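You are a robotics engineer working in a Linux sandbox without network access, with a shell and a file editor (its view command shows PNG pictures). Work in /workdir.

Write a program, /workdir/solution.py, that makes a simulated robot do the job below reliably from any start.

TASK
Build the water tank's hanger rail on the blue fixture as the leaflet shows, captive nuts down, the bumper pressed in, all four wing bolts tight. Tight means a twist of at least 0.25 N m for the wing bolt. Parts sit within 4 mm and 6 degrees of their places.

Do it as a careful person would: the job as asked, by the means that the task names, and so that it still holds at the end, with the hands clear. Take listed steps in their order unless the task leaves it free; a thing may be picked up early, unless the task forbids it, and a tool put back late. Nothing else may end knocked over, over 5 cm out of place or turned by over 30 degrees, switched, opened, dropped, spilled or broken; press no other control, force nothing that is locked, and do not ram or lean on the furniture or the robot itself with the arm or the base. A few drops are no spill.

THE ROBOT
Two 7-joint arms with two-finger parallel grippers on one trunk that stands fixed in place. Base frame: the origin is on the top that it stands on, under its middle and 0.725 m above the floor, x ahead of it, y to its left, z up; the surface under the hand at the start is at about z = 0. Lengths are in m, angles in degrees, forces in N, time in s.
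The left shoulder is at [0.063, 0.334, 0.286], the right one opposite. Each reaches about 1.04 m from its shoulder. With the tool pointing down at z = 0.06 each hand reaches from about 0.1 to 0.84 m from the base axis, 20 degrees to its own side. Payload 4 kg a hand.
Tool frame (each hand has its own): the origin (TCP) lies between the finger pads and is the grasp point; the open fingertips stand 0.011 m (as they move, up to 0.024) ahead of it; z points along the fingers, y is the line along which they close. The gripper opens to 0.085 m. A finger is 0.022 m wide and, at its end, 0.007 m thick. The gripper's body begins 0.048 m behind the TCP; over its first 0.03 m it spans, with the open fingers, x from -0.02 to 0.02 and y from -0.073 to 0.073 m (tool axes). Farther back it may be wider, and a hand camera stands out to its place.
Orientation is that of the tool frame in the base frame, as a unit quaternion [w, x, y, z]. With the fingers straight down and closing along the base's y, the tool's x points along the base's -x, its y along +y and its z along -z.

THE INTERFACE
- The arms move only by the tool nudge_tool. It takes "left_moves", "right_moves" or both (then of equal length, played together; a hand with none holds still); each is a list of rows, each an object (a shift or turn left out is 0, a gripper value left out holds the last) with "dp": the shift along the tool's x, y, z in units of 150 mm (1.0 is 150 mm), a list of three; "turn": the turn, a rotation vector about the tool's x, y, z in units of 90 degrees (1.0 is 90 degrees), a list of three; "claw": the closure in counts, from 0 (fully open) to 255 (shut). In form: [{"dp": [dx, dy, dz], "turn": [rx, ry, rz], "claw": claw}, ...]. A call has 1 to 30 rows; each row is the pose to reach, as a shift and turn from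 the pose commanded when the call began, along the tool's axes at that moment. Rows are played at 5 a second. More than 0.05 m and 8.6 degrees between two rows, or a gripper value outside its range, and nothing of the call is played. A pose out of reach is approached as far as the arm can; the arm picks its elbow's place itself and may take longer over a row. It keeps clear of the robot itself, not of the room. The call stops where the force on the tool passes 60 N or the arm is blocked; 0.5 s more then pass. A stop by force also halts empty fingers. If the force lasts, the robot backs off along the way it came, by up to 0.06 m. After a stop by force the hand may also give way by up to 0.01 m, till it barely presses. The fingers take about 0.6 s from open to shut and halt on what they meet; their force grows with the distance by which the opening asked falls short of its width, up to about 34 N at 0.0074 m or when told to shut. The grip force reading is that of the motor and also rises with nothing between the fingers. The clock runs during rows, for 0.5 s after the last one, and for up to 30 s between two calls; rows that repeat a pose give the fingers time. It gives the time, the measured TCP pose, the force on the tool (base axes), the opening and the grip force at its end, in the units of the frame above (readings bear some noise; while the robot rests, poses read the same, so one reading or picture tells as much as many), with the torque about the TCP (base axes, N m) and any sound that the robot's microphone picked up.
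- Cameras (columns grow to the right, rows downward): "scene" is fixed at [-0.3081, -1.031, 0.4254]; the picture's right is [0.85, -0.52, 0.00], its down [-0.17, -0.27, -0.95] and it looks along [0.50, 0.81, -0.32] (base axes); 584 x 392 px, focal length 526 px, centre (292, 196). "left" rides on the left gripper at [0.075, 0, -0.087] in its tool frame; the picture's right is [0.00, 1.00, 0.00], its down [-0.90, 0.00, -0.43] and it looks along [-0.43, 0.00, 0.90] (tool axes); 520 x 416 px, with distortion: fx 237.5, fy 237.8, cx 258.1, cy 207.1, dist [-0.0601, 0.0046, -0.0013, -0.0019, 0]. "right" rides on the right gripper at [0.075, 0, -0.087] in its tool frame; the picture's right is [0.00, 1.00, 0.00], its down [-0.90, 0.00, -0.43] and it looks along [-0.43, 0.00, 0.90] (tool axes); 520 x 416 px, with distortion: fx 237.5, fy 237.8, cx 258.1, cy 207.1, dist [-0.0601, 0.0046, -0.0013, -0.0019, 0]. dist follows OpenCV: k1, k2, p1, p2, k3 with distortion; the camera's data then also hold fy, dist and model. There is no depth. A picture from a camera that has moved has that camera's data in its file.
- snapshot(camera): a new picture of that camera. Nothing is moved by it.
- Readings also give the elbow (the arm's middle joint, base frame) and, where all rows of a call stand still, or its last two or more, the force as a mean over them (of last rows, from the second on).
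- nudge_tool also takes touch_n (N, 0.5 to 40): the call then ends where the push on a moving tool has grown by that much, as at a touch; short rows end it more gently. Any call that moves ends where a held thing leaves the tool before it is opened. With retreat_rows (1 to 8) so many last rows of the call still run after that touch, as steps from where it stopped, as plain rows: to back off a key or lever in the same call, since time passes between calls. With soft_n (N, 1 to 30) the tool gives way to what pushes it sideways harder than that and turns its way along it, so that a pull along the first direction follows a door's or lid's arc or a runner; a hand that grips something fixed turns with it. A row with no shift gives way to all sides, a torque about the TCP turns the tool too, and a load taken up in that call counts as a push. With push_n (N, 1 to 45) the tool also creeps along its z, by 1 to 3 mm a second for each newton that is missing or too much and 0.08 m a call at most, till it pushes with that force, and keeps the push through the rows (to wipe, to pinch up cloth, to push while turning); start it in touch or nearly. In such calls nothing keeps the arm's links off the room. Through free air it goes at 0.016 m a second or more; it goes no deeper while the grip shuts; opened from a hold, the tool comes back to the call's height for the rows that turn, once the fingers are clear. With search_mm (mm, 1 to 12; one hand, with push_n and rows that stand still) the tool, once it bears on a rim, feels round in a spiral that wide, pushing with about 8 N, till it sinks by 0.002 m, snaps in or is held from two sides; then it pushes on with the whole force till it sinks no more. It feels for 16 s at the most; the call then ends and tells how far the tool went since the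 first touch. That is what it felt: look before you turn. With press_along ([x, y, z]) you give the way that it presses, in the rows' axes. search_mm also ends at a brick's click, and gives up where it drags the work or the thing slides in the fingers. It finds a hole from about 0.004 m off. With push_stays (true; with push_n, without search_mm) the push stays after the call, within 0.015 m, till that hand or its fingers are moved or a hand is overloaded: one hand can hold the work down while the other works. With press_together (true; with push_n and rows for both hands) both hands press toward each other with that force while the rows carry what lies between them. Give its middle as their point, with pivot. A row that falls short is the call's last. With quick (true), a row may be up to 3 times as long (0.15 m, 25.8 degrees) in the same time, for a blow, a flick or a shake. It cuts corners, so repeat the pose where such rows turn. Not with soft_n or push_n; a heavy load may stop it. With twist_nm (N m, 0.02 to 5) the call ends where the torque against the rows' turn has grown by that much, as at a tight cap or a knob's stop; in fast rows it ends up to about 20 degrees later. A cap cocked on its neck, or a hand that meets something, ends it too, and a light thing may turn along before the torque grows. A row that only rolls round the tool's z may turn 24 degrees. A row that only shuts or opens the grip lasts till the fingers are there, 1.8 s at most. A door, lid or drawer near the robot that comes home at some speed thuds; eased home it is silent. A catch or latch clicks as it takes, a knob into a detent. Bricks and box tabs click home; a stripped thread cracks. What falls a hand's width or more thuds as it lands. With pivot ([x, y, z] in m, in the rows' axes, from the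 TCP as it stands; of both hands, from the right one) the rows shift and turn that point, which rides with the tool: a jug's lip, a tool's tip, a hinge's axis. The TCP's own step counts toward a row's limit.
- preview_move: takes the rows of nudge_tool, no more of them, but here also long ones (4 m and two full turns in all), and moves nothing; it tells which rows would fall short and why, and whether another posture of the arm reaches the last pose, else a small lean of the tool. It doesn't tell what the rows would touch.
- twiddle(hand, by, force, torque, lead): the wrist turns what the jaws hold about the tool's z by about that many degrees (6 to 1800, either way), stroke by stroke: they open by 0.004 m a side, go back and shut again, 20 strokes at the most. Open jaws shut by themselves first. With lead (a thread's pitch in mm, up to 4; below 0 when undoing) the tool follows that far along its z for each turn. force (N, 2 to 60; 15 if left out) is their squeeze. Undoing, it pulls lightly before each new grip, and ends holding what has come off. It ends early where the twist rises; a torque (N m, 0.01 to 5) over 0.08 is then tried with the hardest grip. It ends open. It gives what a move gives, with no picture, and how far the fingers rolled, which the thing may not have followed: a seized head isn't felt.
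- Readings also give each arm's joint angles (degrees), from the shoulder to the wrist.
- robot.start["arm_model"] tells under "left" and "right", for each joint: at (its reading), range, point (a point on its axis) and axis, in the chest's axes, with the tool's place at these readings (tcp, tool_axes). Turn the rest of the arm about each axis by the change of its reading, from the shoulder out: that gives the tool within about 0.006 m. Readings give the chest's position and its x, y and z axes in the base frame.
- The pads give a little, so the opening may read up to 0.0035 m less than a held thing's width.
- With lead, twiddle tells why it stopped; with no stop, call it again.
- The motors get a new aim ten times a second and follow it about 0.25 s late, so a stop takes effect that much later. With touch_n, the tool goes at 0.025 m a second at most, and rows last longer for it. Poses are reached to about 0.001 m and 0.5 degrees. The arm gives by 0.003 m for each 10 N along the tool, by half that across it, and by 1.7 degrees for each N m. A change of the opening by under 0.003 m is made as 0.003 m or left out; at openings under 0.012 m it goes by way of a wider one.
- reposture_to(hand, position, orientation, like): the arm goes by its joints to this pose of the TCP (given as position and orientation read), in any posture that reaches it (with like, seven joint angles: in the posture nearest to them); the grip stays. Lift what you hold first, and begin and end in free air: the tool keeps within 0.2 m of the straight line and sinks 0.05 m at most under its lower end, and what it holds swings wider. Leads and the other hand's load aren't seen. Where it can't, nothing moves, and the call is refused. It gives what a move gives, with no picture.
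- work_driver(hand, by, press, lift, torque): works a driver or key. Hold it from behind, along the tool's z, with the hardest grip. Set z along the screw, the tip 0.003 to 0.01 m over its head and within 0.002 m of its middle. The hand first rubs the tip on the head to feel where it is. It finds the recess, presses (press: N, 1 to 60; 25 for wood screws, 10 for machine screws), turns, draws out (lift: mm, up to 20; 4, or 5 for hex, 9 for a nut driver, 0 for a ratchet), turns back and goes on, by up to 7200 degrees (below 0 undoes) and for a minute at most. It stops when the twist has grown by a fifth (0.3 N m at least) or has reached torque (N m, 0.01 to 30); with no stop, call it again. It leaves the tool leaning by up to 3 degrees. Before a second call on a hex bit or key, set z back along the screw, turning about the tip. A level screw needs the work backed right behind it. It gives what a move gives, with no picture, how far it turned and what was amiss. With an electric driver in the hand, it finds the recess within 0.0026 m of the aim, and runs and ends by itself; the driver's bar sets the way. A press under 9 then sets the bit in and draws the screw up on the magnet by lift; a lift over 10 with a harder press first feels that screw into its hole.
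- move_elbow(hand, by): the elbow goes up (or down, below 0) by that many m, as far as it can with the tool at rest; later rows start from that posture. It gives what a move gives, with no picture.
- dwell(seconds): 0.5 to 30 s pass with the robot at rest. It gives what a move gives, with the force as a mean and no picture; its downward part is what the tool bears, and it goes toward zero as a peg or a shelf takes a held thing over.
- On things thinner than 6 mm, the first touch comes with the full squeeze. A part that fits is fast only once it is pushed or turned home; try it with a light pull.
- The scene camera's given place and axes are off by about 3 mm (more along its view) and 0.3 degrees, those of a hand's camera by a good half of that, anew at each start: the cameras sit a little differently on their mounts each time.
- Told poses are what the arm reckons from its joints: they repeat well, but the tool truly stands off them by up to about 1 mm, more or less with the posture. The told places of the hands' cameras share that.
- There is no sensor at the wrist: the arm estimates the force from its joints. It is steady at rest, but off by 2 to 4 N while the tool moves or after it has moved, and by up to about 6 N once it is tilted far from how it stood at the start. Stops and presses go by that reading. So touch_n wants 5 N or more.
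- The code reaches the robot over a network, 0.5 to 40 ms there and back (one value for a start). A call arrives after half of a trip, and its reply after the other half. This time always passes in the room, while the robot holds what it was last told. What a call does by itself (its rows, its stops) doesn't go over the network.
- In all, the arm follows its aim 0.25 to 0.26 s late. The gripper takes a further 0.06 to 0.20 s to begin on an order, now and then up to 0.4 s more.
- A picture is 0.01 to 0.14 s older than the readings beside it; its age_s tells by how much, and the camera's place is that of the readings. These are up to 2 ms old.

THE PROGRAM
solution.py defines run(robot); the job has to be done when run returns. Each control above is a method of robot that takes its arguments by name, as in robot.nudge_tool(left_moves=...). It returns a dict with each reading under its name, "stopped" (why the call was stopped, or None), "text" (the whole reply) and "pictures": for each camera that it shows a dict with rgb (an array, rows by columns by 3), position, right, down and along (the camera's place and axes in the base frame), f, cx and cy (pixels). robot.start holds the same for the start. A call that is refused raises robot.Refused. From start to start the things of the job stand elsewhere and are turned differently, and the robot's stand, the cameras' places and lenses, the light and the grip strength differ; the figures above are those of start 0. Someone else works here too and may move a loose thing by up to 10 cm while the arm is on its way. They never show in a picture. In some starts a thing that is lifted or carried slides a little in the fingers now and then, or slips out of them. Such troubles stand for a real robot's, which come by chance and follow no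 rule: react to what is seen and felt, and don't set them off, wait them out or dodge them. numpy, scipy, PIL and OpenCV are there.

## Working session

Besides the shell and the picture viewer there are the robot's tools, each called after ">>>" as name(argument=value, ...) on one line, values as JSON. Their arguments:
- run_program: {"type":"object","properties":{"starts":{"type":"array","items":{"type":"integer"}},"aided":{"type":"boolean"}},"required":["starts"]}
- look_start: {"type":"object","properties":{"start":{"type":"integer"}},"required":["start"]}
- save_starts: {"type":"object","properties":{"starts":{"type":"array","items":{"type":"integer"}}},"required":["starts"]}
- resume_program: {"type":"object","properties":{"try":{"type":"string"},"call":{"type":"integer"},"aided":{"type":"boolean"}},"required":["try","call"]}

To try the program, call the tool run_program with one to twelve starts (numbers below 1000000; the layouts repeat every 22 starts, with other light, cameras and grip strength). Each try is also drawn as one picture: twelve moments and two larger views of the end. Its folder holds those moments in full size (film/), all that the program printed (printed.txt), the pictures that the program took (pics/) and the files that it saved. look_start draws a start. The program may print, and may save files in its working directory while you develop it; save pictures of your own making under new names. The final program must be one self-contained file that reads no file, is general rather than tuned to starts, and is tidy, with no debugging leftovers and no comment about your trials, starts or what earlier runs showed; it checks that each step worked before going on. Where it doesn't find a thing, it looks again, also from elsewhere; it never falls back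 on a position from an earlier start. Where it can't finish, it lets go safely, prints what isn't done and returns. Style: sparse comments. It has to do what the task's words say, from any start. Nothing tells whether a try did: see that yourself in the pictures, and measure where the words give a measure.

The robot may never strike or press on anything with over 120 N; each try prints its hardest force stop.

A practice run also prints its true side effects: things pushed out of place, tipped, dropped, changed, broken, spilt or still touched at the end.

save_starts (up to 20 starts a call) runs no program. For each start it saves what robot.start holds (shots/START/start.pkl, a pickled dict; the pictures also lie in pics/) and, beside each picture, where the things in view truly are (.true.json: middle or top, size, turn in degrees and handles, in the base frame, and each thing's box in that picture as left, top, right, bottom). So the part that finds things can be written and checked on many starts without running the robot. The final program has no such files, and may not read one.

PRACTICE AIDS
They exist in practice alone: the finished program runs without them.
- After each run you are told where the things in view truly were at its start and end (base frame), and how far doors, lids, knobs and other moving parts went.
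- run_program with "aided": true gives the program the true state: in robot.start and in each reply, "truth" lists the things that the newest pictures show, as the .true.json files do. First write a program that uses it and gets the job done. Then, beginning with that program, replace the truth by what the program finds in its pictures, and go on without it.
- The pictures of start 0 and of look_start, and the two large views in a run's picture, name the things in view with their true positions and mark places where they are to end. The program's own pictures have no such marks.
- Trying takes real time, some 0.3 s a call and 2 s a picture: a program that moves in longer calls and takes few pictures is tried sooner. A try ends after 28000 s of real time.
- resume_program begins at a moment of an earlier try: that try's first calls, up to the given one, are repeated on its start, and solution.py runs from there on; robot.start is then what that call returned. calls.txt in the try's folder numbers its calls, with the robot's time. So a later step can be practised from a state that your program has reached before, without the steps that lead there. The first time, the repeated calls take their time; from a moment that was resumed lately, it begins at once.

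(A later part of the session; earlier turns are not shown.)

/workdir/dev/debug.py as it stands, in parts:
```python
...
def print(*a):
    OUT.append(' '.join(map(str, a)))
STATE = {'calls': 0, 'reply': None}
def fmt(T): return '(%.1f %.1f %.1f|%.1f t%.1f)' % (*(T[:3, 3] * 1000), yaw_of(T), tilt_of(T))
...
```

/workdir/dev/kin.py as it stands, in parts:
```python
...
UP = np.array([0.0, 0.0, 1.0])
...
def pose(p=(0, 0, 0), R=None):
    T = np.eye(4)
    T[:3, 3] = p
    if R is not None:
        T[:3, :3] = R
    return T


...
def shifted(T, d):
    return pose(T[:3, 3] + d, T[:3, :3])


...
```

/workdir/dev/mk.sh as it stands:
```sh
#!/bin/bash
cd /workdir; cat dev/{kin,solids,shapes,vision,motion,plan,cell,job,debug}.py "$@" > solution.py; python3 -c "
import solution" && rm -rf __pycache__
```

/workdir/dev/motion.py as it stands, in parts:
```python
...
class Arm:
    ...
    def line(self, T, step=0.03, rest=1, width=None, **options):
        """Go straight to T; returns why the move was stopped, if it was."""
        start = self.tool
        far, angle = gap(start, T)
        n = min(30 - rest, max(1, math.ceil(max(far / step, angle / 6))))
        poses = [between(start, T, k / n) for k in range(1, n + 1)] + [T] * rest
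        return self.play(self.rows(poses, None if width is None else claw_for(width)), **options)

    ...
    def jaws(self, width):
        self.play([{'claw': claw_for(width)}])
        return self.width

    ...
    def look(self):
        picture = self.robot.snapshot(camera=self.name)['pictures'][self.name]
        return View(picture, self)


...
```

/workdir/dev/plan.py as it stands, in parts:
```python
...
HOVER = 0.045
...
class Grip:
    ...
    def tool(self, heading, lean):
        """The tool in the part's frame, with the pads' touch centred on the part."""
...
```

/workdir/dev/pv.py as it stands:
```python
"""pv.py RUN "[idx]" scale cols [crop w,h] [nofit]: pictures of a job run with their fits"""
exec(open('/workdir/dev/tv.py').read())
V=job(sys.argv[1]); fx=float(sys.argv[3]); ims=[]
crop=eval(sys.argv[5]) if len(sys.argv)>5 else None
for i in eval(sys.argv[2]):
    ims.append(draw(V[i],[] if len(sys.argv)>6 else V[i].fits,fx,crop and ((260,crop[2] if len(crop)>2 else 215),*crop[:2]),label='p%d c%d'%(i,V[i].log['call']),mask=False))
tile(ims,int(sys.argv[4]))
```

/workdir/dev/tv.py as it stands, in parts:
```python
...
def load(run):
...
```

View /tmp/a.png

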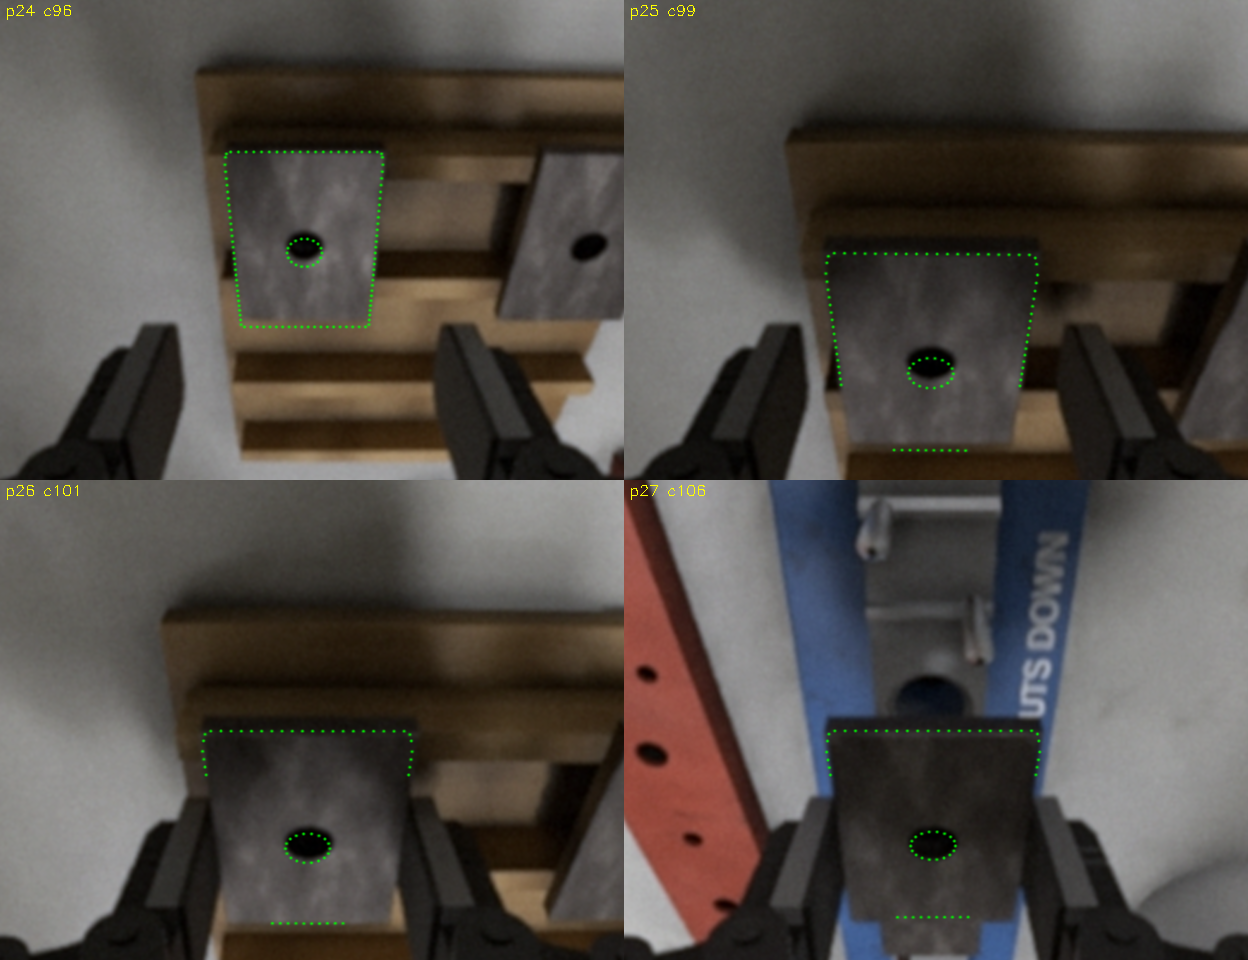

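```bash
cd /workdir; sed -n '/c334 /,/c340 /p;/c396 /,/c401 p98/p' runs/019_start1/out.txt | cut -c1-250; echo; sed -n '/c62 /,/c67 /p;/c160 /,/c167 /p;/c182 /,/c187 /p;/c201 /,/c208 /p' runs/019_start2/out.txt | cut -c1-250; grep -h "heard" runs/019_start*/out.txt | grep -v key | sed 's/.*heard/heard/' | sort | uniq -c; python3 - <<'E'
import pickle
L=pickle.load(open('runs/019_start2/log.pkl','rb'))
last=None
for i,l in enumerate(L[:56]):
    t=[(t['name'][:9],t['centre'],t['tilt']) for t in l['truth'] or [] if ('plate' in t['name'] and t['centre'][1]>0.33 and t['centre'][1]<0.37) or 'rail' in t['name']]
    if t!=last: print(i,l['call'],t)
    last=t
L=pickle.load(open('runs/019_start1/log.pkl','rb'))
for i,l in enumerate(L):
    t=[(t['name'][:9],t['centre'],t['tilt']) for t in l['truth'] or [] if ('bush' in t['name'] and abs(t['centre'][1]-0.08)<0.01)]
    if t and t!=last: print(i,l['call'],t); last=t
E
```

```text
  c334 t608 nudge l  p[210.2, 79.8, 131.6] f[-1.0, 1.0, -0.0] m[-0.06, -0.09, 0.05] w22.3 g39  
* [c335 p83] held bush d(-0.3 -0.4 -1.0|-0.4 0.1 0.0) met 0.72 truth-est[-0.0 0.8 1.0 y5]
  c336 t610 nudge l  p[209.8, 80.4, 101.6] f[0.0, 0.0, -1.0] m[-0.01, 0.08, 0.01] w22.3 g39  
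  c337 t612 nudge l {'touch_n': 8} p[209.9, 80.0, 86.6] f[0.0, -0.0, 1.0] m[0.16, 0.26, -0.05] w22.3 g39 STOP stopped in row 11 (left hand): the force on the tool changed by as much as was asked 
* [c337 p83] short -0.0005
  c338 t613 nudge l  p[209.9, 80.1, 86.5] f[1.0, -0.0, -0.0] m[0.13, 0.26, -0.05] w33.1 g0  
  c339 t615 nudge l  p[210.0, 80.2, 131.4] f[1.0, 0.0, -0.0] m[-0.01, 0.16, -0.01] w33.1 g0  
* [c340 p84] refit bush (209.4 78.8 60.0|90.0 t0.1) d(-0.4 -0.6 -1.0|0.1 0.1 0.0) met 0.94 n66 truth-est[0.6 1.2 1.5 y6]
  c396 t714 nudge l  p[184.4, -219.2, 125.2] f[1.0, 1.0, -2.0] m[-0.11, 0.18, 0.02] w4.4 g36  
  c397 t716 nudge l  p[184.5, -218.9, 193.8] f[0.0, 1.0, -2.0] m[-0.08, 0.11, -0.14] w4.4 g36  
  c398 t718 repos l  p[209.6, 79.8, 236.9] f[-0.0, 1.0, -1.0] m[-0.07, 0.03, -0.06] w4.4 g35  
  c399 t720 nudge l  p[209.9, 78.5, 164.7] f[1.0, -0.0, -2.0] m[0.06, 0.26, 0.04] w4.4 g36  
* [c400 p98] held wing bolt d(-0.4 0.0 -0.4|-2.7 0.7 0.0) met 0.56 truth-est[-0.2 1.2 0.3 y-0]
  c401 t721 nudge l  p[211.0, 77.3, 155.0] f[0.0, 4.0, 16.0] m[0.14, -0.02, 0.07] w4.4 g36  
* [c401 p98] TROUBLE the left hand fell short: None

  c62 t207 nudge l  p[210.3, 357.8, 92.8] f[-2.0, -1.0, -0.0] m[-0.23, -0.04, 0.3] w40.1 g32  
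  c63 t211 nudge l {'touch_n': 8} p[209.9, 357.7, 61.3] f[-1.0, -2.0, 2.0] m[0.21, -0.2, 0.2] w40.1 g32 STOP stopped in row 19 (left hand): the force on the tool changed by as much as was asked 
* [c63 p17] short 0.0002
  c64 t212 nudge l  p[209.9, 357.6, 61.2] f[-1.0, -2.0, 2.0] m[0.26, -0.23, 0.2] w49.6 g0  
  c65 t213 nudge l  p[209.8, 357.3, 105.9] f[-2.0, -1.0, 0.0] m[-0.21, -0.08, 0.15] w49.6 g0  
* [c66 p18] refit anchor plate (210.4 349.4 40.9|89.9 t1.3) d(0.6 -0.3 -0.1|1.2 0.5 -0.1) met 0.97 n120 truth-est[-0.4 1.6 -0.1 y0]
* checkpoint 66
* [c66 p18] plan anchor plate left lean -30 grip 40 from (128.2 470.8 25.0|60.8 t0.0) to (209.8 259.7 41.0|-90.0 t0.0) cost 3.7
  c67 t215 nudge l  p[209.8, 357.3, 105.7] f[-2.0, -1.0, 0.0] m[-0.21, -0.08, 0.16] w56.4 g0  
  c160 t361 nudge r  p[209.9, 212.2, 102.7] f[-0.0, 0.0, -6.0] m[-0.17, -0.02, 0.13] w50.0 g32  
* [c161 p40] held rail d(-0.7 0.5 -0.9|0.5 -0.0 -0.0) met 0.80 truth-est[0.1 1.3 -0.2 y0]
  c162 t362 nudge r  p[209.7, 211.9, 83.1] f[-1.0, 0.0, -6.0] m[-0.12, -0.1, 0.03] w50.0 g32  
  c163 t366 nudge r {'touch_n': 8} p[210.0, 212.0, 57.4] f[-1.0, 1.0, -4.0] m[-0.07, -0.11, 0.02] w50.0 g32 STOP stopped in row 16 (right hand): the force on the tool changed by as much as was asked 
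* [c163 p40] short -0.0001
  c164 t366 nudge r  p[210.0, 212.2, 57.6] f[-2.0, 1.0, 0.0] m[-0.07, -0.26, -0.01] w59.7 g0  
  c165 t368 nudge r  p[210.1, 212.6, 103.5] f[-1.0, -0.0, -1.0] m[-0.02, -0.06, 0.06] w59.7 g0  
* [c166 p41] refit rail (209.4 214.6 44.1|90.0 t0.0) d(-0.4 -0.1 -1.9|0.0 -0.0 0.1) met 0.95 n174 truth-est[0.6 1.4 1.9 y-0]
* checkpoint 166
* [c166 p41] plan bumper right lean 0 grip 24 from (391.0 -205.7 16.0|0.0 t0.0) to (209.8 214.7 49.0|105.0 t0.0) cost 0.7
  c167 t369 nudge r  p[210.1, 212.4, 102.0] f[-1.0, -0.0, -0.0] m[-0.04, -0.1, 0.07] w39.5 g0  
  c182 t386 nudge r  p[209.1, 214.6, 84.3] f[-1.0, 0.0, -0.0] m[-0.15, -0.04, 0.12] w23.6 g32  
  c183 t388 nudge r {'touch_n': 8} p[209.5, 215.4, 75.9] f[-0.0, -0.0, 1.0] m[-0.07, 0.08, 0.11] w23.6 g32 STOP stopped in row 8 (right hand): the force on the tool changed by as much as was asked 
* [c183 p45] short 0.0013
  heard key 'snap'
  c184 t398 nudge r {'push_n': 45, 'search_mm': 4} p[210.2, 213.9, 72.4] f[-1.0, 1.0, 1.0] m[-0.31, -0.01, 0.16] w23.6 g32 STOP stopped in row 3 (right hand): it sank and bears again, or is held from two sides the right tool went since the first touc
* [c184 p45] searched -0.0022
  c185 t399 nudge r  p[210.3, 213.8, 72.3] f[-0.0, 1.0, 1.0] m[-0.21, 0.14, 0.18] w32.5 g0  
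  c186 t400 nudge r  p[210.3, 214.0, 117.5] f[0.0, 2.0, -0.0] m[-0.29, 0.0, 0.2] w32.5 g0  
* [c187 p46] refit bumper (209.1 214.0 48.2|105.0 t0.3) d(-0.7 -0.7 -0.8|-0.2 -0.1 -0.0) met 1.00 n25 
  c201 t419 nudge r  p[210.2, 300.9, 118.9] f[-1.0, 0.0, 1.0] m[0.04, 0.03, -0.06] w38.4 g31  
* [c202 p50] held pad d(-0.5 1.2 -2.6|-3.8 0.0 -0.0) met 0.98 truth-est[-0.3 1.3 -0.6 y0]
  c203 t420 nudge r  p[209.8, 300.7, 97.7] f[-2.0, -0.0, 0.0] m[0.08, -0.06, -0.15] w38.4 g31  
  c204 t422 nudge r {'touch_n': 8} p[210.2, 301.0, 90.5] f[-1.0, 0.0, 1.0] m[-0.17, -0.04, 0.0] w38.4 g31 STOP stopped in row 7 (right hand): the force on the tool changed by as much as was asked 
* [c204 p50] short 0.0162
  c205 t441 nudge r {'push_n': 12, 'search_mm': 4} p[209.9, 300.6, 73.6] f[-6.0, -12.0, 12.0] m[-0.25, 0.22, 0.25] w38.4 g32  the right tool went since the first touch: [-0.0002, -0.0004, -0.0008]
* [c205 p50] searched -0.0007
  c206 t443 nudge r  p[210.0, 300.6, 73.5] f[-1.0, 1.0, 1.0] m[-0.16, 0.22, 0.08] w48.5 g0  
  c207 t444 nudge r  p[214.1, 303.3, 113.4] f[0.0, 1.0, -0.0] m[-0.01, 0.17, -0.09] w48.8 g0  
* [c207 p50] TROUBLE the right hand fell short: None
* checkpoint 207
* [c207 p50] plan pad left lean -12 grip 40 from (301.7 436.5 0.0|113.4 t0.0) to (209.7 124.7 49.0|-90.0 t0.0) cost 1.8
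  c208 t445 nudge r  p[213.5, 303.5, 142.5] f[-0.0, -0.0, -0.0] m[0.01, 0.08, -0.02] w48.8 g0  
      1 heard: snap
0 3 [('channel r', [0.311, 0.176, 0.009], 0)]
17 61 [('welded an', [0.208, 0.351, 0.085], 0), ('channel r', [0.311, 0.176, 0.009], 0)]
18 66 [('welded an', [0.21, 0.351, 0.037], 0), ('channel r', [0.311, 0.176, 0.009], 0)]
40 161 [('welded an', [0.21, 0.351, 0.037], 0), ('channel r', [0.21, 0.216, 0.085], 0)]
41 166 [('welded an', [0.21, 0.351, 0.037], 0), ('channel r', [0.21, 0.216, 0.04], 0)]
46 187 [('welded an', [0.21, 0.351, 0.037], 0), ('channel r', [0.211, 0.214, 0.04], 0)]
51 214 [('welded an', [0.21, 0.351, 0.037], 0), ('channel r', [0.211, 0.215, 0.04], 0)]
55 229 [('welded an', [0.213, 0.351, 0.046], 2), ('channel r', [0.21, 0.215, 0.045], 2)]
83 335 [('flanged b', [0.21, 0.08, 0.106], 1)]
84 340 [('flanged b', [0.21, 0.08, 0.061], 0)]
89 362 [('flanged b', [0.212, 0.079, 0.069], 60)]
94 383 [('flanged b', [0.212, 0.08, 0.068], 58)]
```

```bash
cd /workdir; sed -n '/c208 /,/c229 p55. refit/p' runs/019_start2/out.txt | cut -c1-200; echo; sed -n '/c341 /,/c362 p89. refit/p' runs/019_start1/out.txt | cut -c1-200; python3 dev/pv.py 019_start2 "[50,54,55]" 0.85 3 None nofit; cp /tmp/a.png /tmp/b.png; python3 dev/pv.py 019_start1 "[84,88,89]" 0.85 3 None nofit; python3 -c "
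import cv2,numpy as np; cv2.imwrite('/tmp/a.png',np.vstack([cv2.imread('/tmp/b.png'),cv2.imread('/tmp/a.png')]))"; ls runs/019_start2/ runs/019_start2/film | head -30
```

```text
  c208 t445 nudge r  p[213.5, 303.5, 142.5] f[-0.0, -0.0, -0.0] m[0.01, 0.08, -0.02] w48.8 g0  
  c209 t448 repos r  p[505.7, -128.2, 240.5] f[0.0, 2.0, 1.0] m[-0.3, 0.21, 0.02] w48.8 g0  
  c210 t451 repos r  p[319.5, -480.6, 305.7] f[0.0, 2.0, 0.0] m[-0.38, 0.14, 0.02] w48.8 g0  
  c211 t452 nudge l  p[162.2, 611.7, 306.1] f[-1.0, -2.0, -0.0] m[0.27, -0.17, -0.03] w56.8 g0  
  c212 t454 repos l  p[300.7, 438.5, 145.7] f[-1.0, -2.0, 0.0] m[0.25, -0.01, 0.06] w56.8 g0  
  c213 t455 nudge l  p[300.9, 439.8, 71.5] f[-2.0, -2.0, 1.0] m[0.34, -0.38, 0.23] w56.8 g0  
* [c214 p51] refit pad (302.7 437.1 0.0|113.3 t0.0) d(1.0 0.6 0.0|0.0 0.0 -0.1) met 0.99 n140 truth-est[-0.7 -0.1 0.0 y-0]
  c215 t456 nudge l  p[300.9, 438.9, 47.6] f[-2.0, -3.0, 2.0] m[0.38, -0.17, 0.17] w56.8 g0  
  c216 t458 nudge l {'touch_n': 10} p[302.3, 438.9, 27.0] f[-1.0, -3.0, 2.0] m[0.37, -0.1, 0.05] w56.8 g0  
* [c217 p52] refit pad (302.6 437.3 0.0|113.3 t0.0) d(-0.1 0.2 0.0|0.0 0.0 0.0) met 0.96 n102 truth-est[-0.6 -0.3 0.0 y-0]
  c218 t460 nudge l  p[302.6, 438.9, 27.4] f[-2.0, -2.0, 4.0] m[0.16, -0.04, -0.05] w38.4 g31  
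* [c219 p53] held pad d(1.0 -0.9 -2.1|-1.3 -0.5 -0.0) met 0.90 truth-est[-0.3 0.4 -0.0 y0]
  c220 t461 nudge l  p[302.6, 438.8, 72.3] f[-3.0, -2.0, -2.0] m[0.02, -0.47, 0.03] w38.4 g31  
  c221 t462 nudge l  p[302.9, 438.7, 147.5] f[0.0, -2.0, -2.0] m[0.23, -0.05, 0.16] w38.4 g31  
  c222 t467 repos l  p[209.4, 122.3, 194.4] f[0.0, -1.0, -1.0] m[0.32, -0.12, -0.07] w38.4 g32  
  c223 t468 nudge l  p[209.5, 123.9, 121.9] f[-2.0, -0.0, 0.0] m[-0.14, -0.39, 0.02] w38.4 g31  
* [c224 p54] held pad d(-0.1 1.7 -2.1|2.0 0.0 0.0) met 0.88 truth-est[0.5 -0.3 -0.5 y-0]
  c225 t469 nudge l  p[210.0, 122.5, 99.9] f[-2.0, -1.0, -1.0] m[0.17, -0.36, 0.06] w38.4 g32  
  c226 t472 nudge l {'touch_n': 8} p[209.8, 123.3, 76.6] f[-1.0, -2.0, 1.0] m[0.29, -0.17, 0.06] w38.4 g32 STOP stopped in row 15 (left hand): the force on the tool changed by as much as was asked 
* [c226 p54] short 0.0002
  c227 t473 nudge l  p[209.8, 123.4, 76.4] f[-2.0, -2.0, -1.0] m[0.36, -0.55, -0.04] w48.8 g0  
  c228 t475 nudge l  p[209.7, 123.4, 121.3] f[-2.0, -3.0, -2.0] m[0.42, -0.53, -0.04] w48.8 g0  
* [c229 p55] refit pad (209.9 124.8 51.1|-89.2 t1.7) d(0.1 0.2 2.1|1.7 -0.3 0.8) met 1.00 n135 truth-est[0.2 0.3 -0.1 y0]

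  c341 t616 nudge l  p[210.4, 79.9, 141.6] f[0.0, -0.0, -2.0] m[0.07, 0.15, 0.04] w33.1 g0  
  c342 t619 repos l  p[366.5, 358.9, 219.0] f[1.0, -0.0, -2.0] m[0.02, 0.26, -0.04] w33.1 g0  
  c343 t623 repos l  p[162.5, 612.1, 306.0] f[1.0, -0.0, -1.0] m[0.11, 0.22, 0.04] w33.1 g0  
  c344 t624 nudge r  p[320.2, -480.2, 305.5] f[2.0, 2.0, -1.0] m[-0.24, 0.25, 0.01] w40.5 g0  
  c345 t629 repos r  p[176.4, -42.6, 175.2] f[2.0, 2.0, -0.0] m[-0.16, 0.13, 0.07] w40.5 g0  
  c346 t630 nudge r  p[177.3, -42.7, 101.9] f[-1.0, 0.0, 2.0] m[0.04, -0.17, 0.2] w40.5 g0  
* [c347 p85] refit bush (177.6 -42.3 30.0|71.8 t0.0) d(0.7 0.2 0.0|0.0 0.0 0.0) met 0.96 n67 truth-est[0.4 0.3 0.5 y0]
  c348 t631 nudge r  p[177.7, -42.0, 77.2] f[1.0, 2.0, 0.0] m[-0.3, 0.04, 0.07] w40.5 g0  
  c349 t633 nudge r {'touch_n': 10} p[177.2, -42.0, 56.4] f[1.0, 1.0, 1.0] m[-0.1, 0.12, 0.02] w40.5 g0  
* [c350 p86] refit bush (178.1 -42.4 30.0|71.8 t0.0) d(0.4 -0.0 0.0|0.0 0.0 -0.0) met 0.74 n62 truth-est[-0.1 0.4 0.5 y0]
  c351 t634 nudge r  p[177.2, -42.0, 56.4] f[1.0, 1.0, 1.0] m[-0.1, 0.09, 0.02] w23.9 g38  
* [c352 p87] held bush d(0.4 -0.5 -0.7|-0.9 0.3 -0.0) met 0.70 truth-est[-0.2 0.1 0.5 y0]
  c353 t635 nudge r  p[177.8, -42.0, 101.9] f[-0.0, 1.0, -1.0] m[-0.13, -0.11, 0.07] w23.9 g39  
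  c354 t636 nudge r  p[177.3, -42.6, 156.6] f[0.0, 2.0, -2.0] m[-0.3, -0.11, -0.04] w23.9 g39  
  c355 t639 repos r  p[209.3, 169.6, 206.5] f[-1.0, 0.0, -1.0] m[0.0, -0.29, -0.02] w23.9 g39  
  c356 t640 nudge r  p[210.0, 169.7, 132.1] f[0.0, 2.0, 1.0] m[-0.26, -0.08, 0.13] w23.9 g39  
* [c357 p88] held bush d(-0.4 -0.9 -0.8|-0.0 0.0 0.0) met 0.73 truth-est[0.1 -0.8 -0.2 y0]
  c358 t642 nudge r  p[210.4, 169.7, 102.4] f[0.0, 1.0, 1.0] m[-0.01, -0.15, 0.1] w23.9 g39  
  c359 t644 nudge r {'touch_n': 8} p[210.1, 169.7, 87.7] f[-0.0, 1.0, 2.0] m[-0.01, -0.09, 0.04] w23.9 g38 STOP stopped in row 11 (right hand): the force on the tool changed by as much as was asked 
* [c359 p88] short 0.0003
  c360 t645 nudge r  p[210.3, 169.9, 87.4] f[1.0, 1.0, 1.0] m[-0.11, -0.09, 0.09] w32.9 g0  
  c361 t647 nudge r  p[210.2, 170.0, 132.4] f[-0.0, 0.0, 0.0] m[0.0, -0.16, 0.04] w32.9 g0  
* [c362 p89] refit bush (210.1 168.6 59.6|45.0 t0.6) d(0.2 -0.8 -1.4|0.4 -0.4 0.0) met 0.93 n59 truth-est[-0.1 1.4 1.9 y0]
runs/019_start2/:
calls.txt
film
film.png
log.pkl
out.txt
pics
points.pkl
printed.txt
solution.py

runs/019_start2/film:
00_0s.png
01_51s.png
02_84s.png
03_113s.png
04_134s.png
05_197s.png
06_251s.png
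07_295s.png
08_347s.png
09_407s.png
10_492s.png
11_578s.png
```

View /tmp/a.png

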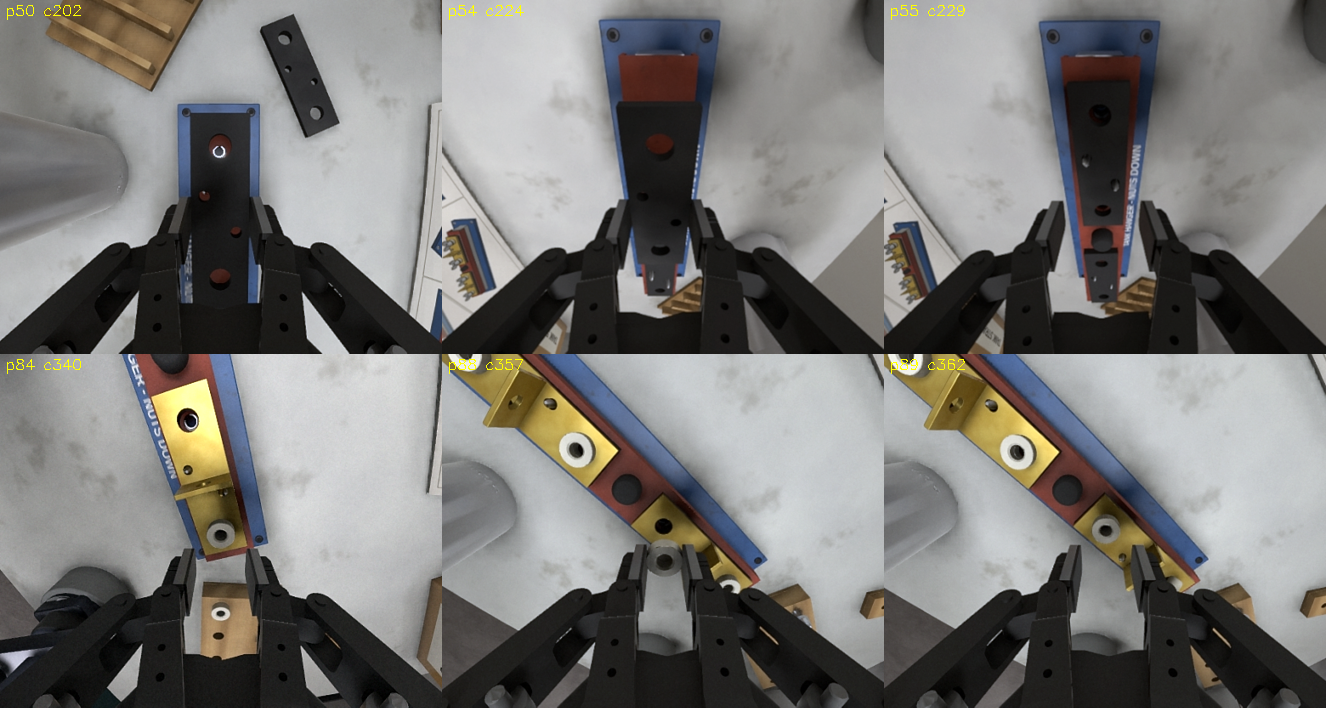

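```bash
cd /workdir; cat > /tmp/x.py <<'E'
RESUME = ('019_start2', 207)
def resumed(cell):
    L, R = cell.arms
    def show(what):
        R.look(); a = list(STATE['truth']); L.look()
        print('*', what, fmt(L.tool), sorted({(t['name'][:9], tuple(t['centre']), t['tilt']) for t in a + STATE['truth'] if abs(t['centre'][0] - 0.21) < 0.02 and t['centre'][1] > 0}))
    aim = pose((0.2098, 0.1233, 0.0764), L.tool[:3, :3])
    show('start')
    L.line(shifted(aim, 0.023 * UP)); show('entry')
    L.line(shifted(aim, -0.004 * UP), step=0.002, touch_n=8); show('down')
    L.jaws(0.049); show('open')
    for k in range(3):
        L.line(shifted(L.tool, 0.005 * UP)); show('up')
E
dev/mk.sh /tmp/x.py
```

```text
(no output)
```

>>> resume_program(try="019_start2", call=223, aided=true)

```text
start 2: the program ran to its end; ended at 477 s after 20 calls; force stops 0; side effects: none; picture: runs/020_start2/film.png
truly, at the start (base frame, m): welded anchor plate middle [0.102, 0.588, 0.021], turned -119.0 degrees; welded anchor plate middle [0.058, 0.509, 0.021], turned -119.0 degrees; welded anchor plate middle [0.172, 0.549, 0.021], turned -119.0 degrees; welded anchor plate middle [0.128, 0.47, 0.021], turned -119.0 degrees; channel rail middle [0.311, 0.176, 0.009], turned -87.0 degrees; rubber pad middle [0.302, 0.437, 0.004], turned -67.0 degrees; strap bracket middle [0.298, -0.088, 0.017], turned -93.0 degrees; rubber pad middle [0.409, 0.392, 0.004], turned -89.0 degrees; strap bracket middle [0.394, -0.066, 0.017], turned -89.0 degrees; flanged bush middle [0.159, -0.066, 0.03], turned -92.0 degrees; flanged bush middle [0.157, -0.12, 0.03], turned -92.0 degrees; flanged bush middle [0.156, -0.174, 0.03], turned -92.0 degrees; flanged bush middle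 [0.154, -0.227, 0.03], turned -92.0 degrees; wing bolt middle [0.221, -0.067, 0.036], turned -92.0 degrees; wing bolt middle [0.219, -0.121, 0.036], turned -92.0 degrees; wing bolt middle [0.218, -0.175, 0.036], turned -92.0 degrees
truly, at the end (base frame, m): welded anchor plate middle [0.21, 0.08, 0.037], turned 90.0 degrees; channel rail middle [0.211, 0.215, 0.04], turned -90.0 degrees; rubber pad middle [0.21, 0.124, 0.053], turned 90.0 degrees; strap bracket middle [0.298, -0.088, 0.017], turned -93.0 degrees; rubber pad middle [0.21, 0.306, 0.053], turned -90.0 degrees; strap bracket middle [0.394, -0.066, 0.017], turned -89.0 degrees; flanged bush middle [0.159, -0.066, 0.03], turned -92.0 degrees; flanged bush middle [0.157, -0.12, 0.03], turned -92.0 degrees; flanged bush middle [0.156, -0.174, 0.03], turned -92.0 degrees; flanged bush middle [0.154, -0.227, 0.03], turned -92.0 degrees; wing bolt middle [0.221, -0.067, 0.036], turned -92.0 degrees; wing bolt middle [0.219, -0.121, 0.036], turned -92.0 degrees; wing bolt middle [0.218, -0.175, 0.036], turned -92.0 degrees; wing bolt middle [0.216, -0.229, 0.036], turned -92.0 degrees; rubber bumper middle [0.211, 0.215, 0.054], turned 30.0 degrees; parts board middle [0.187, -0.147, 0.015], turned -92.0 degrees
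```

```bash
cd /workdir; cut -c1-480 $(ls -d runs/* | tail -1)/out.txt; sed -n 220,232p runs/019_start2/calls.txt
```

```text
* start (209.6 123.8 121.9|-89.9 t168.1) [('channel r', (0.211, 0.215, 0.04), 0), ('rubber pa', (0.21, 0.125, 0.098), 0), ('rubber pa', (0.21, 0.306, 0.053), 0), ('welded an', (0.21, 0.08, 0.037), 0), ('welded an', (0.21, 0.17, 0.037), 0), ('welded an', (0.21, 0.351, 0.037), 0), ('welded an', (0.211, 0.26, 0.037), 0)]
  c210 t469 nudge l  p[209.7, 123.0, 99.2] f[-2.0, -2.0, -1.0] m[0.3, -0.3, 0.03] w38.4 g32  
* entry (209.7 123.0 99.2|-89.9 t168.0) [('channel r', (0.211, 0.215, 0.04), 0), ('rubber pa', (0.21, 0.124, 0.076), 0), ('rubber pa', (0.21, 0.306, 0.053), 0), ('welded an', (0.21, 0.08, 0.037), 0), ('welded an', (0.21, 0.17, 0.037), 0), ('welded an', (0.21, 0.351, 0.037), 0), ('welded an', (0.211, 0.26, 0.037), 0)]
  c213 t473 nudge l {'touch_n': 8} p[210.3, 122.7, 76.4] f[-1.0, -2.0, 0.0] m[0.02, -0.19, 0.12] w38.4 g32 STOP stopped in row 15 (left hand): the force on the tool changed by as much as was asked 
* down (210.3 122.7 76.4|-89.9 t168.0) [('channel r', (0.211, 0.215, 0.04), 0), ('rubber pa', (0.21, 0.124, 0.053), 0), ('rubber pa', (0.21, 0.306, 0.053), 0), ('welded an', (0.21, 0.08, 0.037), 0), ('welded an', (0.21, 0.17, 0.037), 0), ('welded an', (0.21, 0.351, 0.037), 0), ('welded an', (0.211, 0.26, 0.037), 0)]
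  c216 t474 nudge l  p[210.3, 122.7, 76.4] f[-1.0, -2.0, 0.0] m[-0.01, -0.22, 0.12] w48.8 g0  
* open (210.3 122.7 76.4|-89.9 t168.0) [('channel r', (0.211, 0.215, 0.04), 0), ('rubber pa', (0.21, 0.124, 0.053), 0), ('rubber pa', (0.21, 0.306, 0.053), 0), ('welded an', (0.21, 0.08, 0.037), 0), ('welded an', (0.21, 0.17, 0.037), 0), ('welded an', (0.21, 0.351, 0.037), 0), ('welded an', (0.211, 0.26, 0.037), 0)]
  c219 t475 nudge l  p[210.3, 122.6, 81.9] f[-1.0, -2.0, -1.0] m[0.28, -0.14, 0.01] w48.8 g0  
* up (210.3 122.6 81.9|-89.9 t168.2) [('channel r', (0.211, 0.215, 0.04), 0), ('rubber pa', (0.21, 0.124, 0.053), 0), ('rubber pa', (0.21, 0.306, 0.053), 0), ('welded an', (0.21, 0.08, 0.037), 0), ('welded an', (0.21, 0.17, 0.037), 0), ('welded an', (0.21, 0.351, 0.037), 0), ('welded an', (0.211, 0.26, 0.037), 0)]
  c222 t476 nudge l  p[210.5, 122.1, 86.0] f[-1.0, -0.0, -1.0] m[0.06, -0.29, -0.08] w48.8 g0  
* up (210.5 122.1 86.0|-89.9 t168.2) [('channel r', (0.211, 0.215, 0.04), 0), ('rubber pa', (0.21, 0.124, 0.053), 0), ('rubber pa', (0.21, 0.306, 0.053), 0), ('welded an', (0.21, 0.08, 0.037), 0), ('welded an', (0.21, 0.17, 0.037), 0), ('welded an', (0.21, 0.351, 0.037), 0), ('welded an', (0.211, 0.26, 0.037), 0)]
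  c225 t477 nudge l  p[210.2, 122.9, 91.3] f[-2.0, -0.0, -2.0] m[0.23, -0.44, -0.06] w48.8 g0  
* up (210.2 122.9 91.3|-89.9 t168.2) [('channel r', (0.211, 0.215, 0.04), 0), ('rubber pa', (0.21, 0.124, 0.053), 0), ('rubber pa', (0.21, 0.306, 0.053), 0), ('welded an', (0.21, 0.08, 0.037), 0), ('welded an', (0.21, 0.17, 0.037), 0), ('welded an', (0.21, 0.351, 0.037), 0), ('welded an', (0.211, 0.26, 0.037), 0)]
220 461.1 s nudge_tool
221 462.2 s nudge_tool
222 466.8 s reposture_to
223 468.1 s nudge_tool
224 468.1 s snapshot
225 469.1 s nudge_tool
226 472.5 s nudge_tool
227 473.4 s nudge_tool
228 474.7 s nudge_tool
229 474.7 s snapshot
230 475.6 s nudge_tool
231 479.1 s reposture_to
232 482.6 s reposture_to
```

```bash
cd /workdir; cat > /tmp/x.py <<'E'
RESUME = ('019_start2', 207)
def resumed(cell):
    L, R = cell.arms
    def show(what):
        R.look(); a = list(STATE['truth']); L.look()
        print('*', what, fmt(L.tool), sorted({(t['name'][:9], tuple(t['centre']), t['tilt']) for t in a + STATE['truth'] if abs(t['centre'][0] - 0.21) < 0.02 and t['centre'][1] > 0}))
    show('down')
    L.jaws(0.049); show('open')
    L.line(shifted(L.tool, HOVER * UP), step=0.015); show('up')
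    cell.reply = cell.robot.dwell(seconds=1); show('later')
E
dev/mk.sh /tmp/x.py
```

```text
(no output)
```

>>> resume_program(try="019_start2", call=226, aided=true)

```text
start 2: the program ran to its end; ended at 476 s after 11 calls; force stops 0; side effects: none; picture: runs/021_start2/film.png
truly, at the start (base frame, m): welded anchor plate middle [0.102, 0.588, 0.021], turned -119.0 degrees; welded anchor plate middle [0.058, 0.509, 0.021], turned -119.0 degrees; welded anchor plate middle [0.172, 0.549, 0.021], turned -119.0 degrees; welded anchor plate middle [0.128, 0.47, 0.021], turned -119.0 degrees; channel rail middle [0.311, 0.176, 0.009], turned -87.0 degrees; rubber pad middle [0.302, 0.437, 0.004], turned -67.0 degrees; strap bracket middle [0.298, -0.088, 0.017], turned -93.0 degrees; rubber pad middle [0.409, 0.392, 0.004], turned -89.0 degrees; strap bracket middle [0.394, -0.066, 0.017], turned -89.0 degrees; flanged bush middle [0.159, -0.066, 0.03], turned -92.0 degrees; flanged bush middle [0.157, -0.12, 0.03], turned -92.0 degrees; flanged bush middle [0.156, -0.174, 0.03], turned -92.0 degrees; flanged bush middle [0.154, -0.227, 0.03], turned -92.0 degrees; wing bolt middle [0.221, -0.067, 0.036], turned -92.0 degrees; wing bolt middle [0.219, -0.121, 0.036], turned -92.0 degrees; wing bolt middle [0.218, -0.175, 0.036], turned -92.0 degrees
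truly, at the end (base frame, m): welded anchor plate middle [0.21, 0.08, 0.037], turned 89.0 degrees; channel rail middle [0.21, 0.215, 0.045], turned -90.0 degrees; rubber pad middle [0.211, 0.125, 0.055], turned 91.0 degrees; strap bracket middle [0.298, -0.088, 0.017], turned -93.0 degrees; rubber pad middle [0.211, 0.305, 0.06], turned -91.0 degrees; strap bracket middle [0.394, -0.066, 0.017], turned -89.0 degrees; flanged bush middle [0.159, -0.066, 0.03], turned -92.0 degrees; flanged bush middle [0.157, -0.12, 0.03], turned -92.0 degrees; flanged bush middle [0.156, -0.174, 0.03], turned -92.0 degrees; flanged bush middle [0.154, -0.227, 0.03], turned -92.0 degrees; wing bolt middle [0.221, -0.067, 0.036], turned -92.0 degrees; wing bolt middle [0.219, -0.121, 0.036], turned -92.0 degrees; wing bolt middle [0.218, -0.175, 0.036], turned -92.0 degrees; wing bolt middle [0.216, -0.229, 0.036], turned -92.0 degrees; rubber bumper middle [0.21, 0.215, 0.059], turned 29.0 degrees; parts board middle [0.187, -0.147, 0.015], turned -92.0 degrees
```

```bash
cd /workdir; cut -c1-480 $(ls -d runs/* | tail -1)/out.txt
```

```text
* down (210.0 123.3 76.7|-90.5 t168.2) [('channel r', (0.211, 0.215, 0.04), 0), ('rubber bu', (0.211, 0.215, 0.054), 0), ('rubber pa', (0.21, 0.125, 0.053), 0), ('rubber pa', (0.21, 0.306, 0.053), 0), ('welded an', (0.21, 0.08, 0.037), 0)]
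  c210 t474 nudge l  p[209.9, 123.5, 76.3] f[-1.0, -2.0, -1.0] m[0.51, -0.24, -0.02] w49.2 g0  
* open (209.9 123.5 76.3|-90.4 t168.1) [('channel r', (0.21, 0.215, 0.045), 2), ('rubber bu', (0.21, 0.215, 0.059), 2), ('rubber pa', (0.211, 0.125, 0.055), 2), ('rubber pa', (0.211, 0.305, 0.06), 2), ('welded an', (0.21, 0.08, 0.037), 0)]
  c213 t475 nudge l  p[209.9, 122.9, 121.6] f[-0.0, -2.0, -1.0] m[0.41, -0.04, 0.01] w49.2 g0  
* up (209.9 122.9 121.6|-90.4 t168.1) [('channel r', (0.21, 0.215, 0.045), 2), ('rubber bu', (0.21, 0.215, 0.059), 2), ('rubber pa', (0.211, 0.125, 0.055), 2), ('rubber pa', (0.211, 0.305, 0.06), 2), ('welded an', (0.21, 0.08, 0.037), 0)]
* later (209.9 123.0 121.4|-90.4 t168.1) [('channel r', (0.21, 0.215, 0.045), 2), ('rubber bu', (0.21, 0.215, 0.059), 2), ('rubber pa', (0.211, 0.125, 0.055), 2), ('rubber pa', (0.211, 0.305, 0.06), 2), ('welded an', (0.21, 0.08, 0.037), 0)]
```

```bash
cd /workdir; cat > /tmp/x.py <<'E'
RESUME = ('019_start2', 207)
def resumed(cell):
    L, R = cell.arms
    def show(what):
        L.look()
        print('*', what, fmt(L.tool), sorted({(t['name'][:9], tuple(t['centre']), t['tilt']) for t in STATE['truth'] if abs(t['centre'][0] - 0.21) < 0.02 and t['centre'][1] > 0}))
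    for k in range(2):
        cell.reply = cell.robot.dwell(seconds=0.6); show('dwell')
    L.jaws(0.049); show('open')
    for k in range(12):
        L.jaws(0); show('shut')
        L.jaws(0.049); show('open')
E
dev/mk.sh /tmp/x.py
```

```text
(no output)
```

>>> resume_program(try="019_start2", call=226, aided=true)

```text
start 2: the program ran to its end; ended at 507 s after 54 calls; force stops 0; side effects: none; picture: runs/022_start2/film.png
truly, at the start (base frame, m): welded anchor plate middle [0.102, 0.588, 0.021], turned -119.0 degrees; welded anchor plate middle [0.058, 0.509, 0.021], turned -119.0 degrees; welded anchor plate middle [0.172, 0.549, 0.021], turned -119.0 degrees; welded anchor plate middle [0.128, 0.47, 0.021], turned -119.0 degrees; channel rail middle [0.311, 0.176, 0.009], turned -87.0 degrees; rubber pad middle [0.302, 0.437, 0.004], turned -67.0 degrees; strap bracket middle [0.298, -0.088, 0.017], turned -93.0 degrees; rubber pad middle [0.409, 0.392, 0.004], turned -89.0 degrees; strap bracket middle [0.394, -0.066, 0.017], turned -89.0 degrees; flanged bush middle [0.159, -0.066, 0.03], turned -92.0 degrees; flanged bush middle [0.157, -0.12, 0.03], turned -92.0 degrees; flanged bush middle [0.156, -0.174, 0.03], turned -92.0 degrees; flanged bush middle [0.154, -0.227, 0.03], turned -92.0 degrees; wing bolt middle [0.221, -0.067, 0.036], turned -92.0 degrees; wing bolt middle [0.219, -0.121, 0.036], turned -92.0 degrees; wing bolt middle [0.218, -0.175, 0.036], turned -92.0 degrees
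truly, at the end (base frame, m): welded anchor plate middle [0.21, 0.081, 0.037], turned 89.0 degrees; channel rail middle [0.21, 0.215, 0.045], turned -90.0 degrees; rubber pad middle [0.21, 0.125, 0.055], turned 90.0 degrees; strap bracket middle [0.298, -0.088, 0.017], turned -93.0 degrees; rubber pad middle [0.211, 0.305, 0.06], turned -90.0 degrees; strap bracket middle [0.394, -0.066, 0.017], turned -89.0 degrees; flanged bush middle [0.159, -0.066, 0.03], turned -92.0 degrees; flanged bush middle [0.157, -0.12, 0.03], turned -92.0 degrees; flanged bush middle [0.156, -0.174, 0.03], turned -92.0 degrees; flanged bush middle [0.154, -0.227, 0.03], turned -92.0 degrees; wing bolt middle [0.221, -0.067, 0.036], turned -92.0 degrees; wing bolt middle [0.219, -0.121, 0.036], turned -92.0 degrees; wing bolt middle [0.218, -0.175, 0.036], turned -92.0 degrees; wing bolt middle [0.216, -0.229, 0.036], turned -92.0 degrees; rubber bumper middle [0.21, 0.214, 0.059], turned 29.0 degrees; parts board middle [0.187, -0.147, 0.015], turned -92.0 degrees
```

```bash
cd /workdir; cut -c1-280 $(ls -d runs/* | tail -1)/out.txt | head -24
```

```text
* dwell (211.7 123.5 77.7|-89.7 t167.9) [('channel r', (0.21, 0.215, 0.045), 5), ('rubber bu', (0.209, 0.215, 0.059), 5), ('rubber pa', (0.21, 0.125, 0.057), 4), ('rubber pa', (0.21, 0.305, 0.06), 5), ('welded an', (0.21, 0.08, 0.037), 0)]
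* dwell (210.0 122.6 77.2|-90.4 t168.0) [('channel r', (0.21, 0.215, 0.045), 3), ('rubber bu', (0.21, 0.215, 0.059), 3), ('rubber pa', (0.21, 0.124, 0.055), 3), ('rubber pa', (0.21, 0.305, 0.06), 3), ('welded an', (0.21, 0.081, 0.038), 2)]
  c212 t476 nudge l  p[209.8, 123.5, 76.1] f[-2.0, -4.0, -0.0] m[0.65, -0.28, 0.06] w48.8 g0  
* open (209.8 123.5 76.1|-90.4 t168.0) [('channel r', (0.21, 0.215, 0.045), 2), ('rubber bu', (0.21, 0.215, 0.059), 2), ('rubber pa', (0.21, 0.124, 0.055), 2), ('rubber pa', (0.211, 0.305, 0.06), 2), ('welded an', (0.21, 0.081, 0.037), 0)]
  c214 t477 nudge l  p[210.0, 123.0, 76.4] f[-1.0, -3.0, -1.0] m[0.54, -0.23, 0.01] w38.4 g31  
* shut (210.0 123.0 76.4|-90.4 t168.0) [('channel r', (0.21, 0.215, 0.045), 2), ('rubber bu', (0.21, 0.215, 0.059), 2), ('rubber pa', (0.21, 0.125, 0.055), 2), ('rubber pa', (0.211, 0.305, 0.06), 2), ('welded an', (0.21, 0.081, 0.037), 0)]
  c216 t478 nudge l  p[210.0, 123.0, 76.3] f[-1.0, -3.0, -1.0] m[0.5, -0.25, 0.01] w48.8 g0  
* open (210.0 123.0 76.3|-90.4 t168.0) [('channel r', (0.21, 0.215, 0.045), 2), ('rubber bu', (0.21, 0.215, 0.059), 2), ('rubber pa', (0.21, 0.125, 0.055), 2), ('rubber pa', (0.211, 0.305, 0.06), 2), ('welded an', (0.21, 0.081, 0.037), 0)]
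  c218 t480 nudge l  p[210.0, 123.1, 76.6] f[-1.0, -3.0, -1.0] m[0.48, -0.21, 0.0] w38.4 g31  
* shut (210.0 123.1 76.6|-90.4 t168.0) [('channel r', (0.21, 0.215, 0.045), 2), ('rubber bu', (0.21, 0.215, 0.059), 2), ('rubber pa', (0.21, 0.125, 0.055), 2), ('rubber pa', (0.211, 0.305, 0.06), 2), ('welded an', (0.21, 0.081, 0.037), 0)]
  c220 t481 nudge l  p[210.0, 123.0, 76.5] f[-1.0, -3.0, -1.0] m[0.5, -0.19, 0.07] w48.8 g0  
* open (210.0 123.0 76.5|-90.4 t168.0) [('channel r', (0.21, 0.215, 0.045), 2), ('rubber bu', (0.21, 0.215, 0.059), 2), ('rubber pa', (0.21, 0.125, 0.055), 2), ('rubber pa', (0.211, 0.305, 0.06), 2), ('welded an', (0.21, 0.081, 0.037), 0)]
  c222 t482 nudge l  p[210.0, 123.0, 76.5] f[-1.0, -3.0, -1.0] m[0.38, -0.24, 0.04] w38.4 g32  
* shut (210.0 123.0 76.5|-90.5 t168.1) [('channel r', (0.21, 0.215, 0.045), 2), ('rubber bu', (0.21, 0.215, 0.059), 2), ('rubber pa', (0.21, 0.125, 0.055), 2), ('rubber pa', (0.21, 0.305, 0.06), 2), ('welded an', (0.21, 0.081, 0.037), 0)]
  c224 t483 nudge l  p[210.0, 123.0, 76.5] f[-1.0, -3.0, -1.0] m[0.36, -0.26, 0.05] w48.8 g0  
* open (210.0 123.0 76.5|-90.4 t168.0) [('channel r', (0.21, 0.215, 0.045), 2), ('rubber bu', (0.21, 0.215, 0.059), 2), ('rubber pa', (0.21, 0.125, 0.055), 2), ('rubber pa', (0.211, 0.305, 0.06), 2), ('welded an', (0.21, 0.081, 0.037), 0)]
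  c226 t485 nudge l  p[210.0, 122.9, 76.7] f[-1.0, -3.0, -1.0] m[0.31, -0.24, 0.06] w38.4 g31  
* shut (210.0 122.9 76.7|-90.4 t168.0) [('channel r', (0.21, 0.215, 0.045), 2), ('rubber bu', (0.21, 0.215, 0.059), 2), ('rubber pa', (0.21, 0.125, 0.055), 2), ('rubber pa', (0.211, 0.305, 0.06), 2), ('welded an', (0.21, 0.081, 0.037), 0)]
  c228 t486 nudge l  p[210.0, 122.9, 76.7] f[-1.0, -3.0, -1.0] m[0.38, -0.28, 0.04] w48.8 g0  
* open (210.0 122.9 76.7|-90.5 t168.1) [('channel r', (0.21, 0.215, 0.045), 2), ('rubber bu', (0.21, 0.215, 0.059), 2), ('rubber pa', (0.21, 0.125, 0.055), 2), ('rubber pa', (0.211, 0.305, 0.06), 2), ('welded an', (0.21, 0.081, 0.037), 0)]
  c230 t487 nudge l  p[210.1, 122.8, 76.8] f[-1.0, -3.0, -1.0] m[0.4, -0.25, 0.04] w38.4 g31  
* shut (210.1 122.8 76.8|-90.5 t168.0) [('channel r', (0.21, 0.215, 0.045), 2), ('rubber bu', (0.21, 0.215, 0.059), 2), ('rubber pa', (0.21, 0.125, 0.055), 2), ('rubber pa', (0.211, 0.305, 0.06), 2), ('welded an', (0.21, 0.081, 0.037), 0)]
  c232 t488 nudge l  p[210.1, 122.8, 76.7] f[-1.0, -3.0, -1.0] m[0.38, -0.25, 0.04] w48.8 g0  
* open (210.1 122.8 76.7|-90.5 t168.1) [('channel r', (0.21, 0.215, 0.045), 2), ('rubber bu', (0.21, 0.215, 0.059), 2), ('rubber pa', (0.21, 0.125, 0.055), 2), ('rubber pa', (0.211, 0.305, 0.06), 2), ('welded an', (0.21, 0.081, 0.037), 0)]
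```

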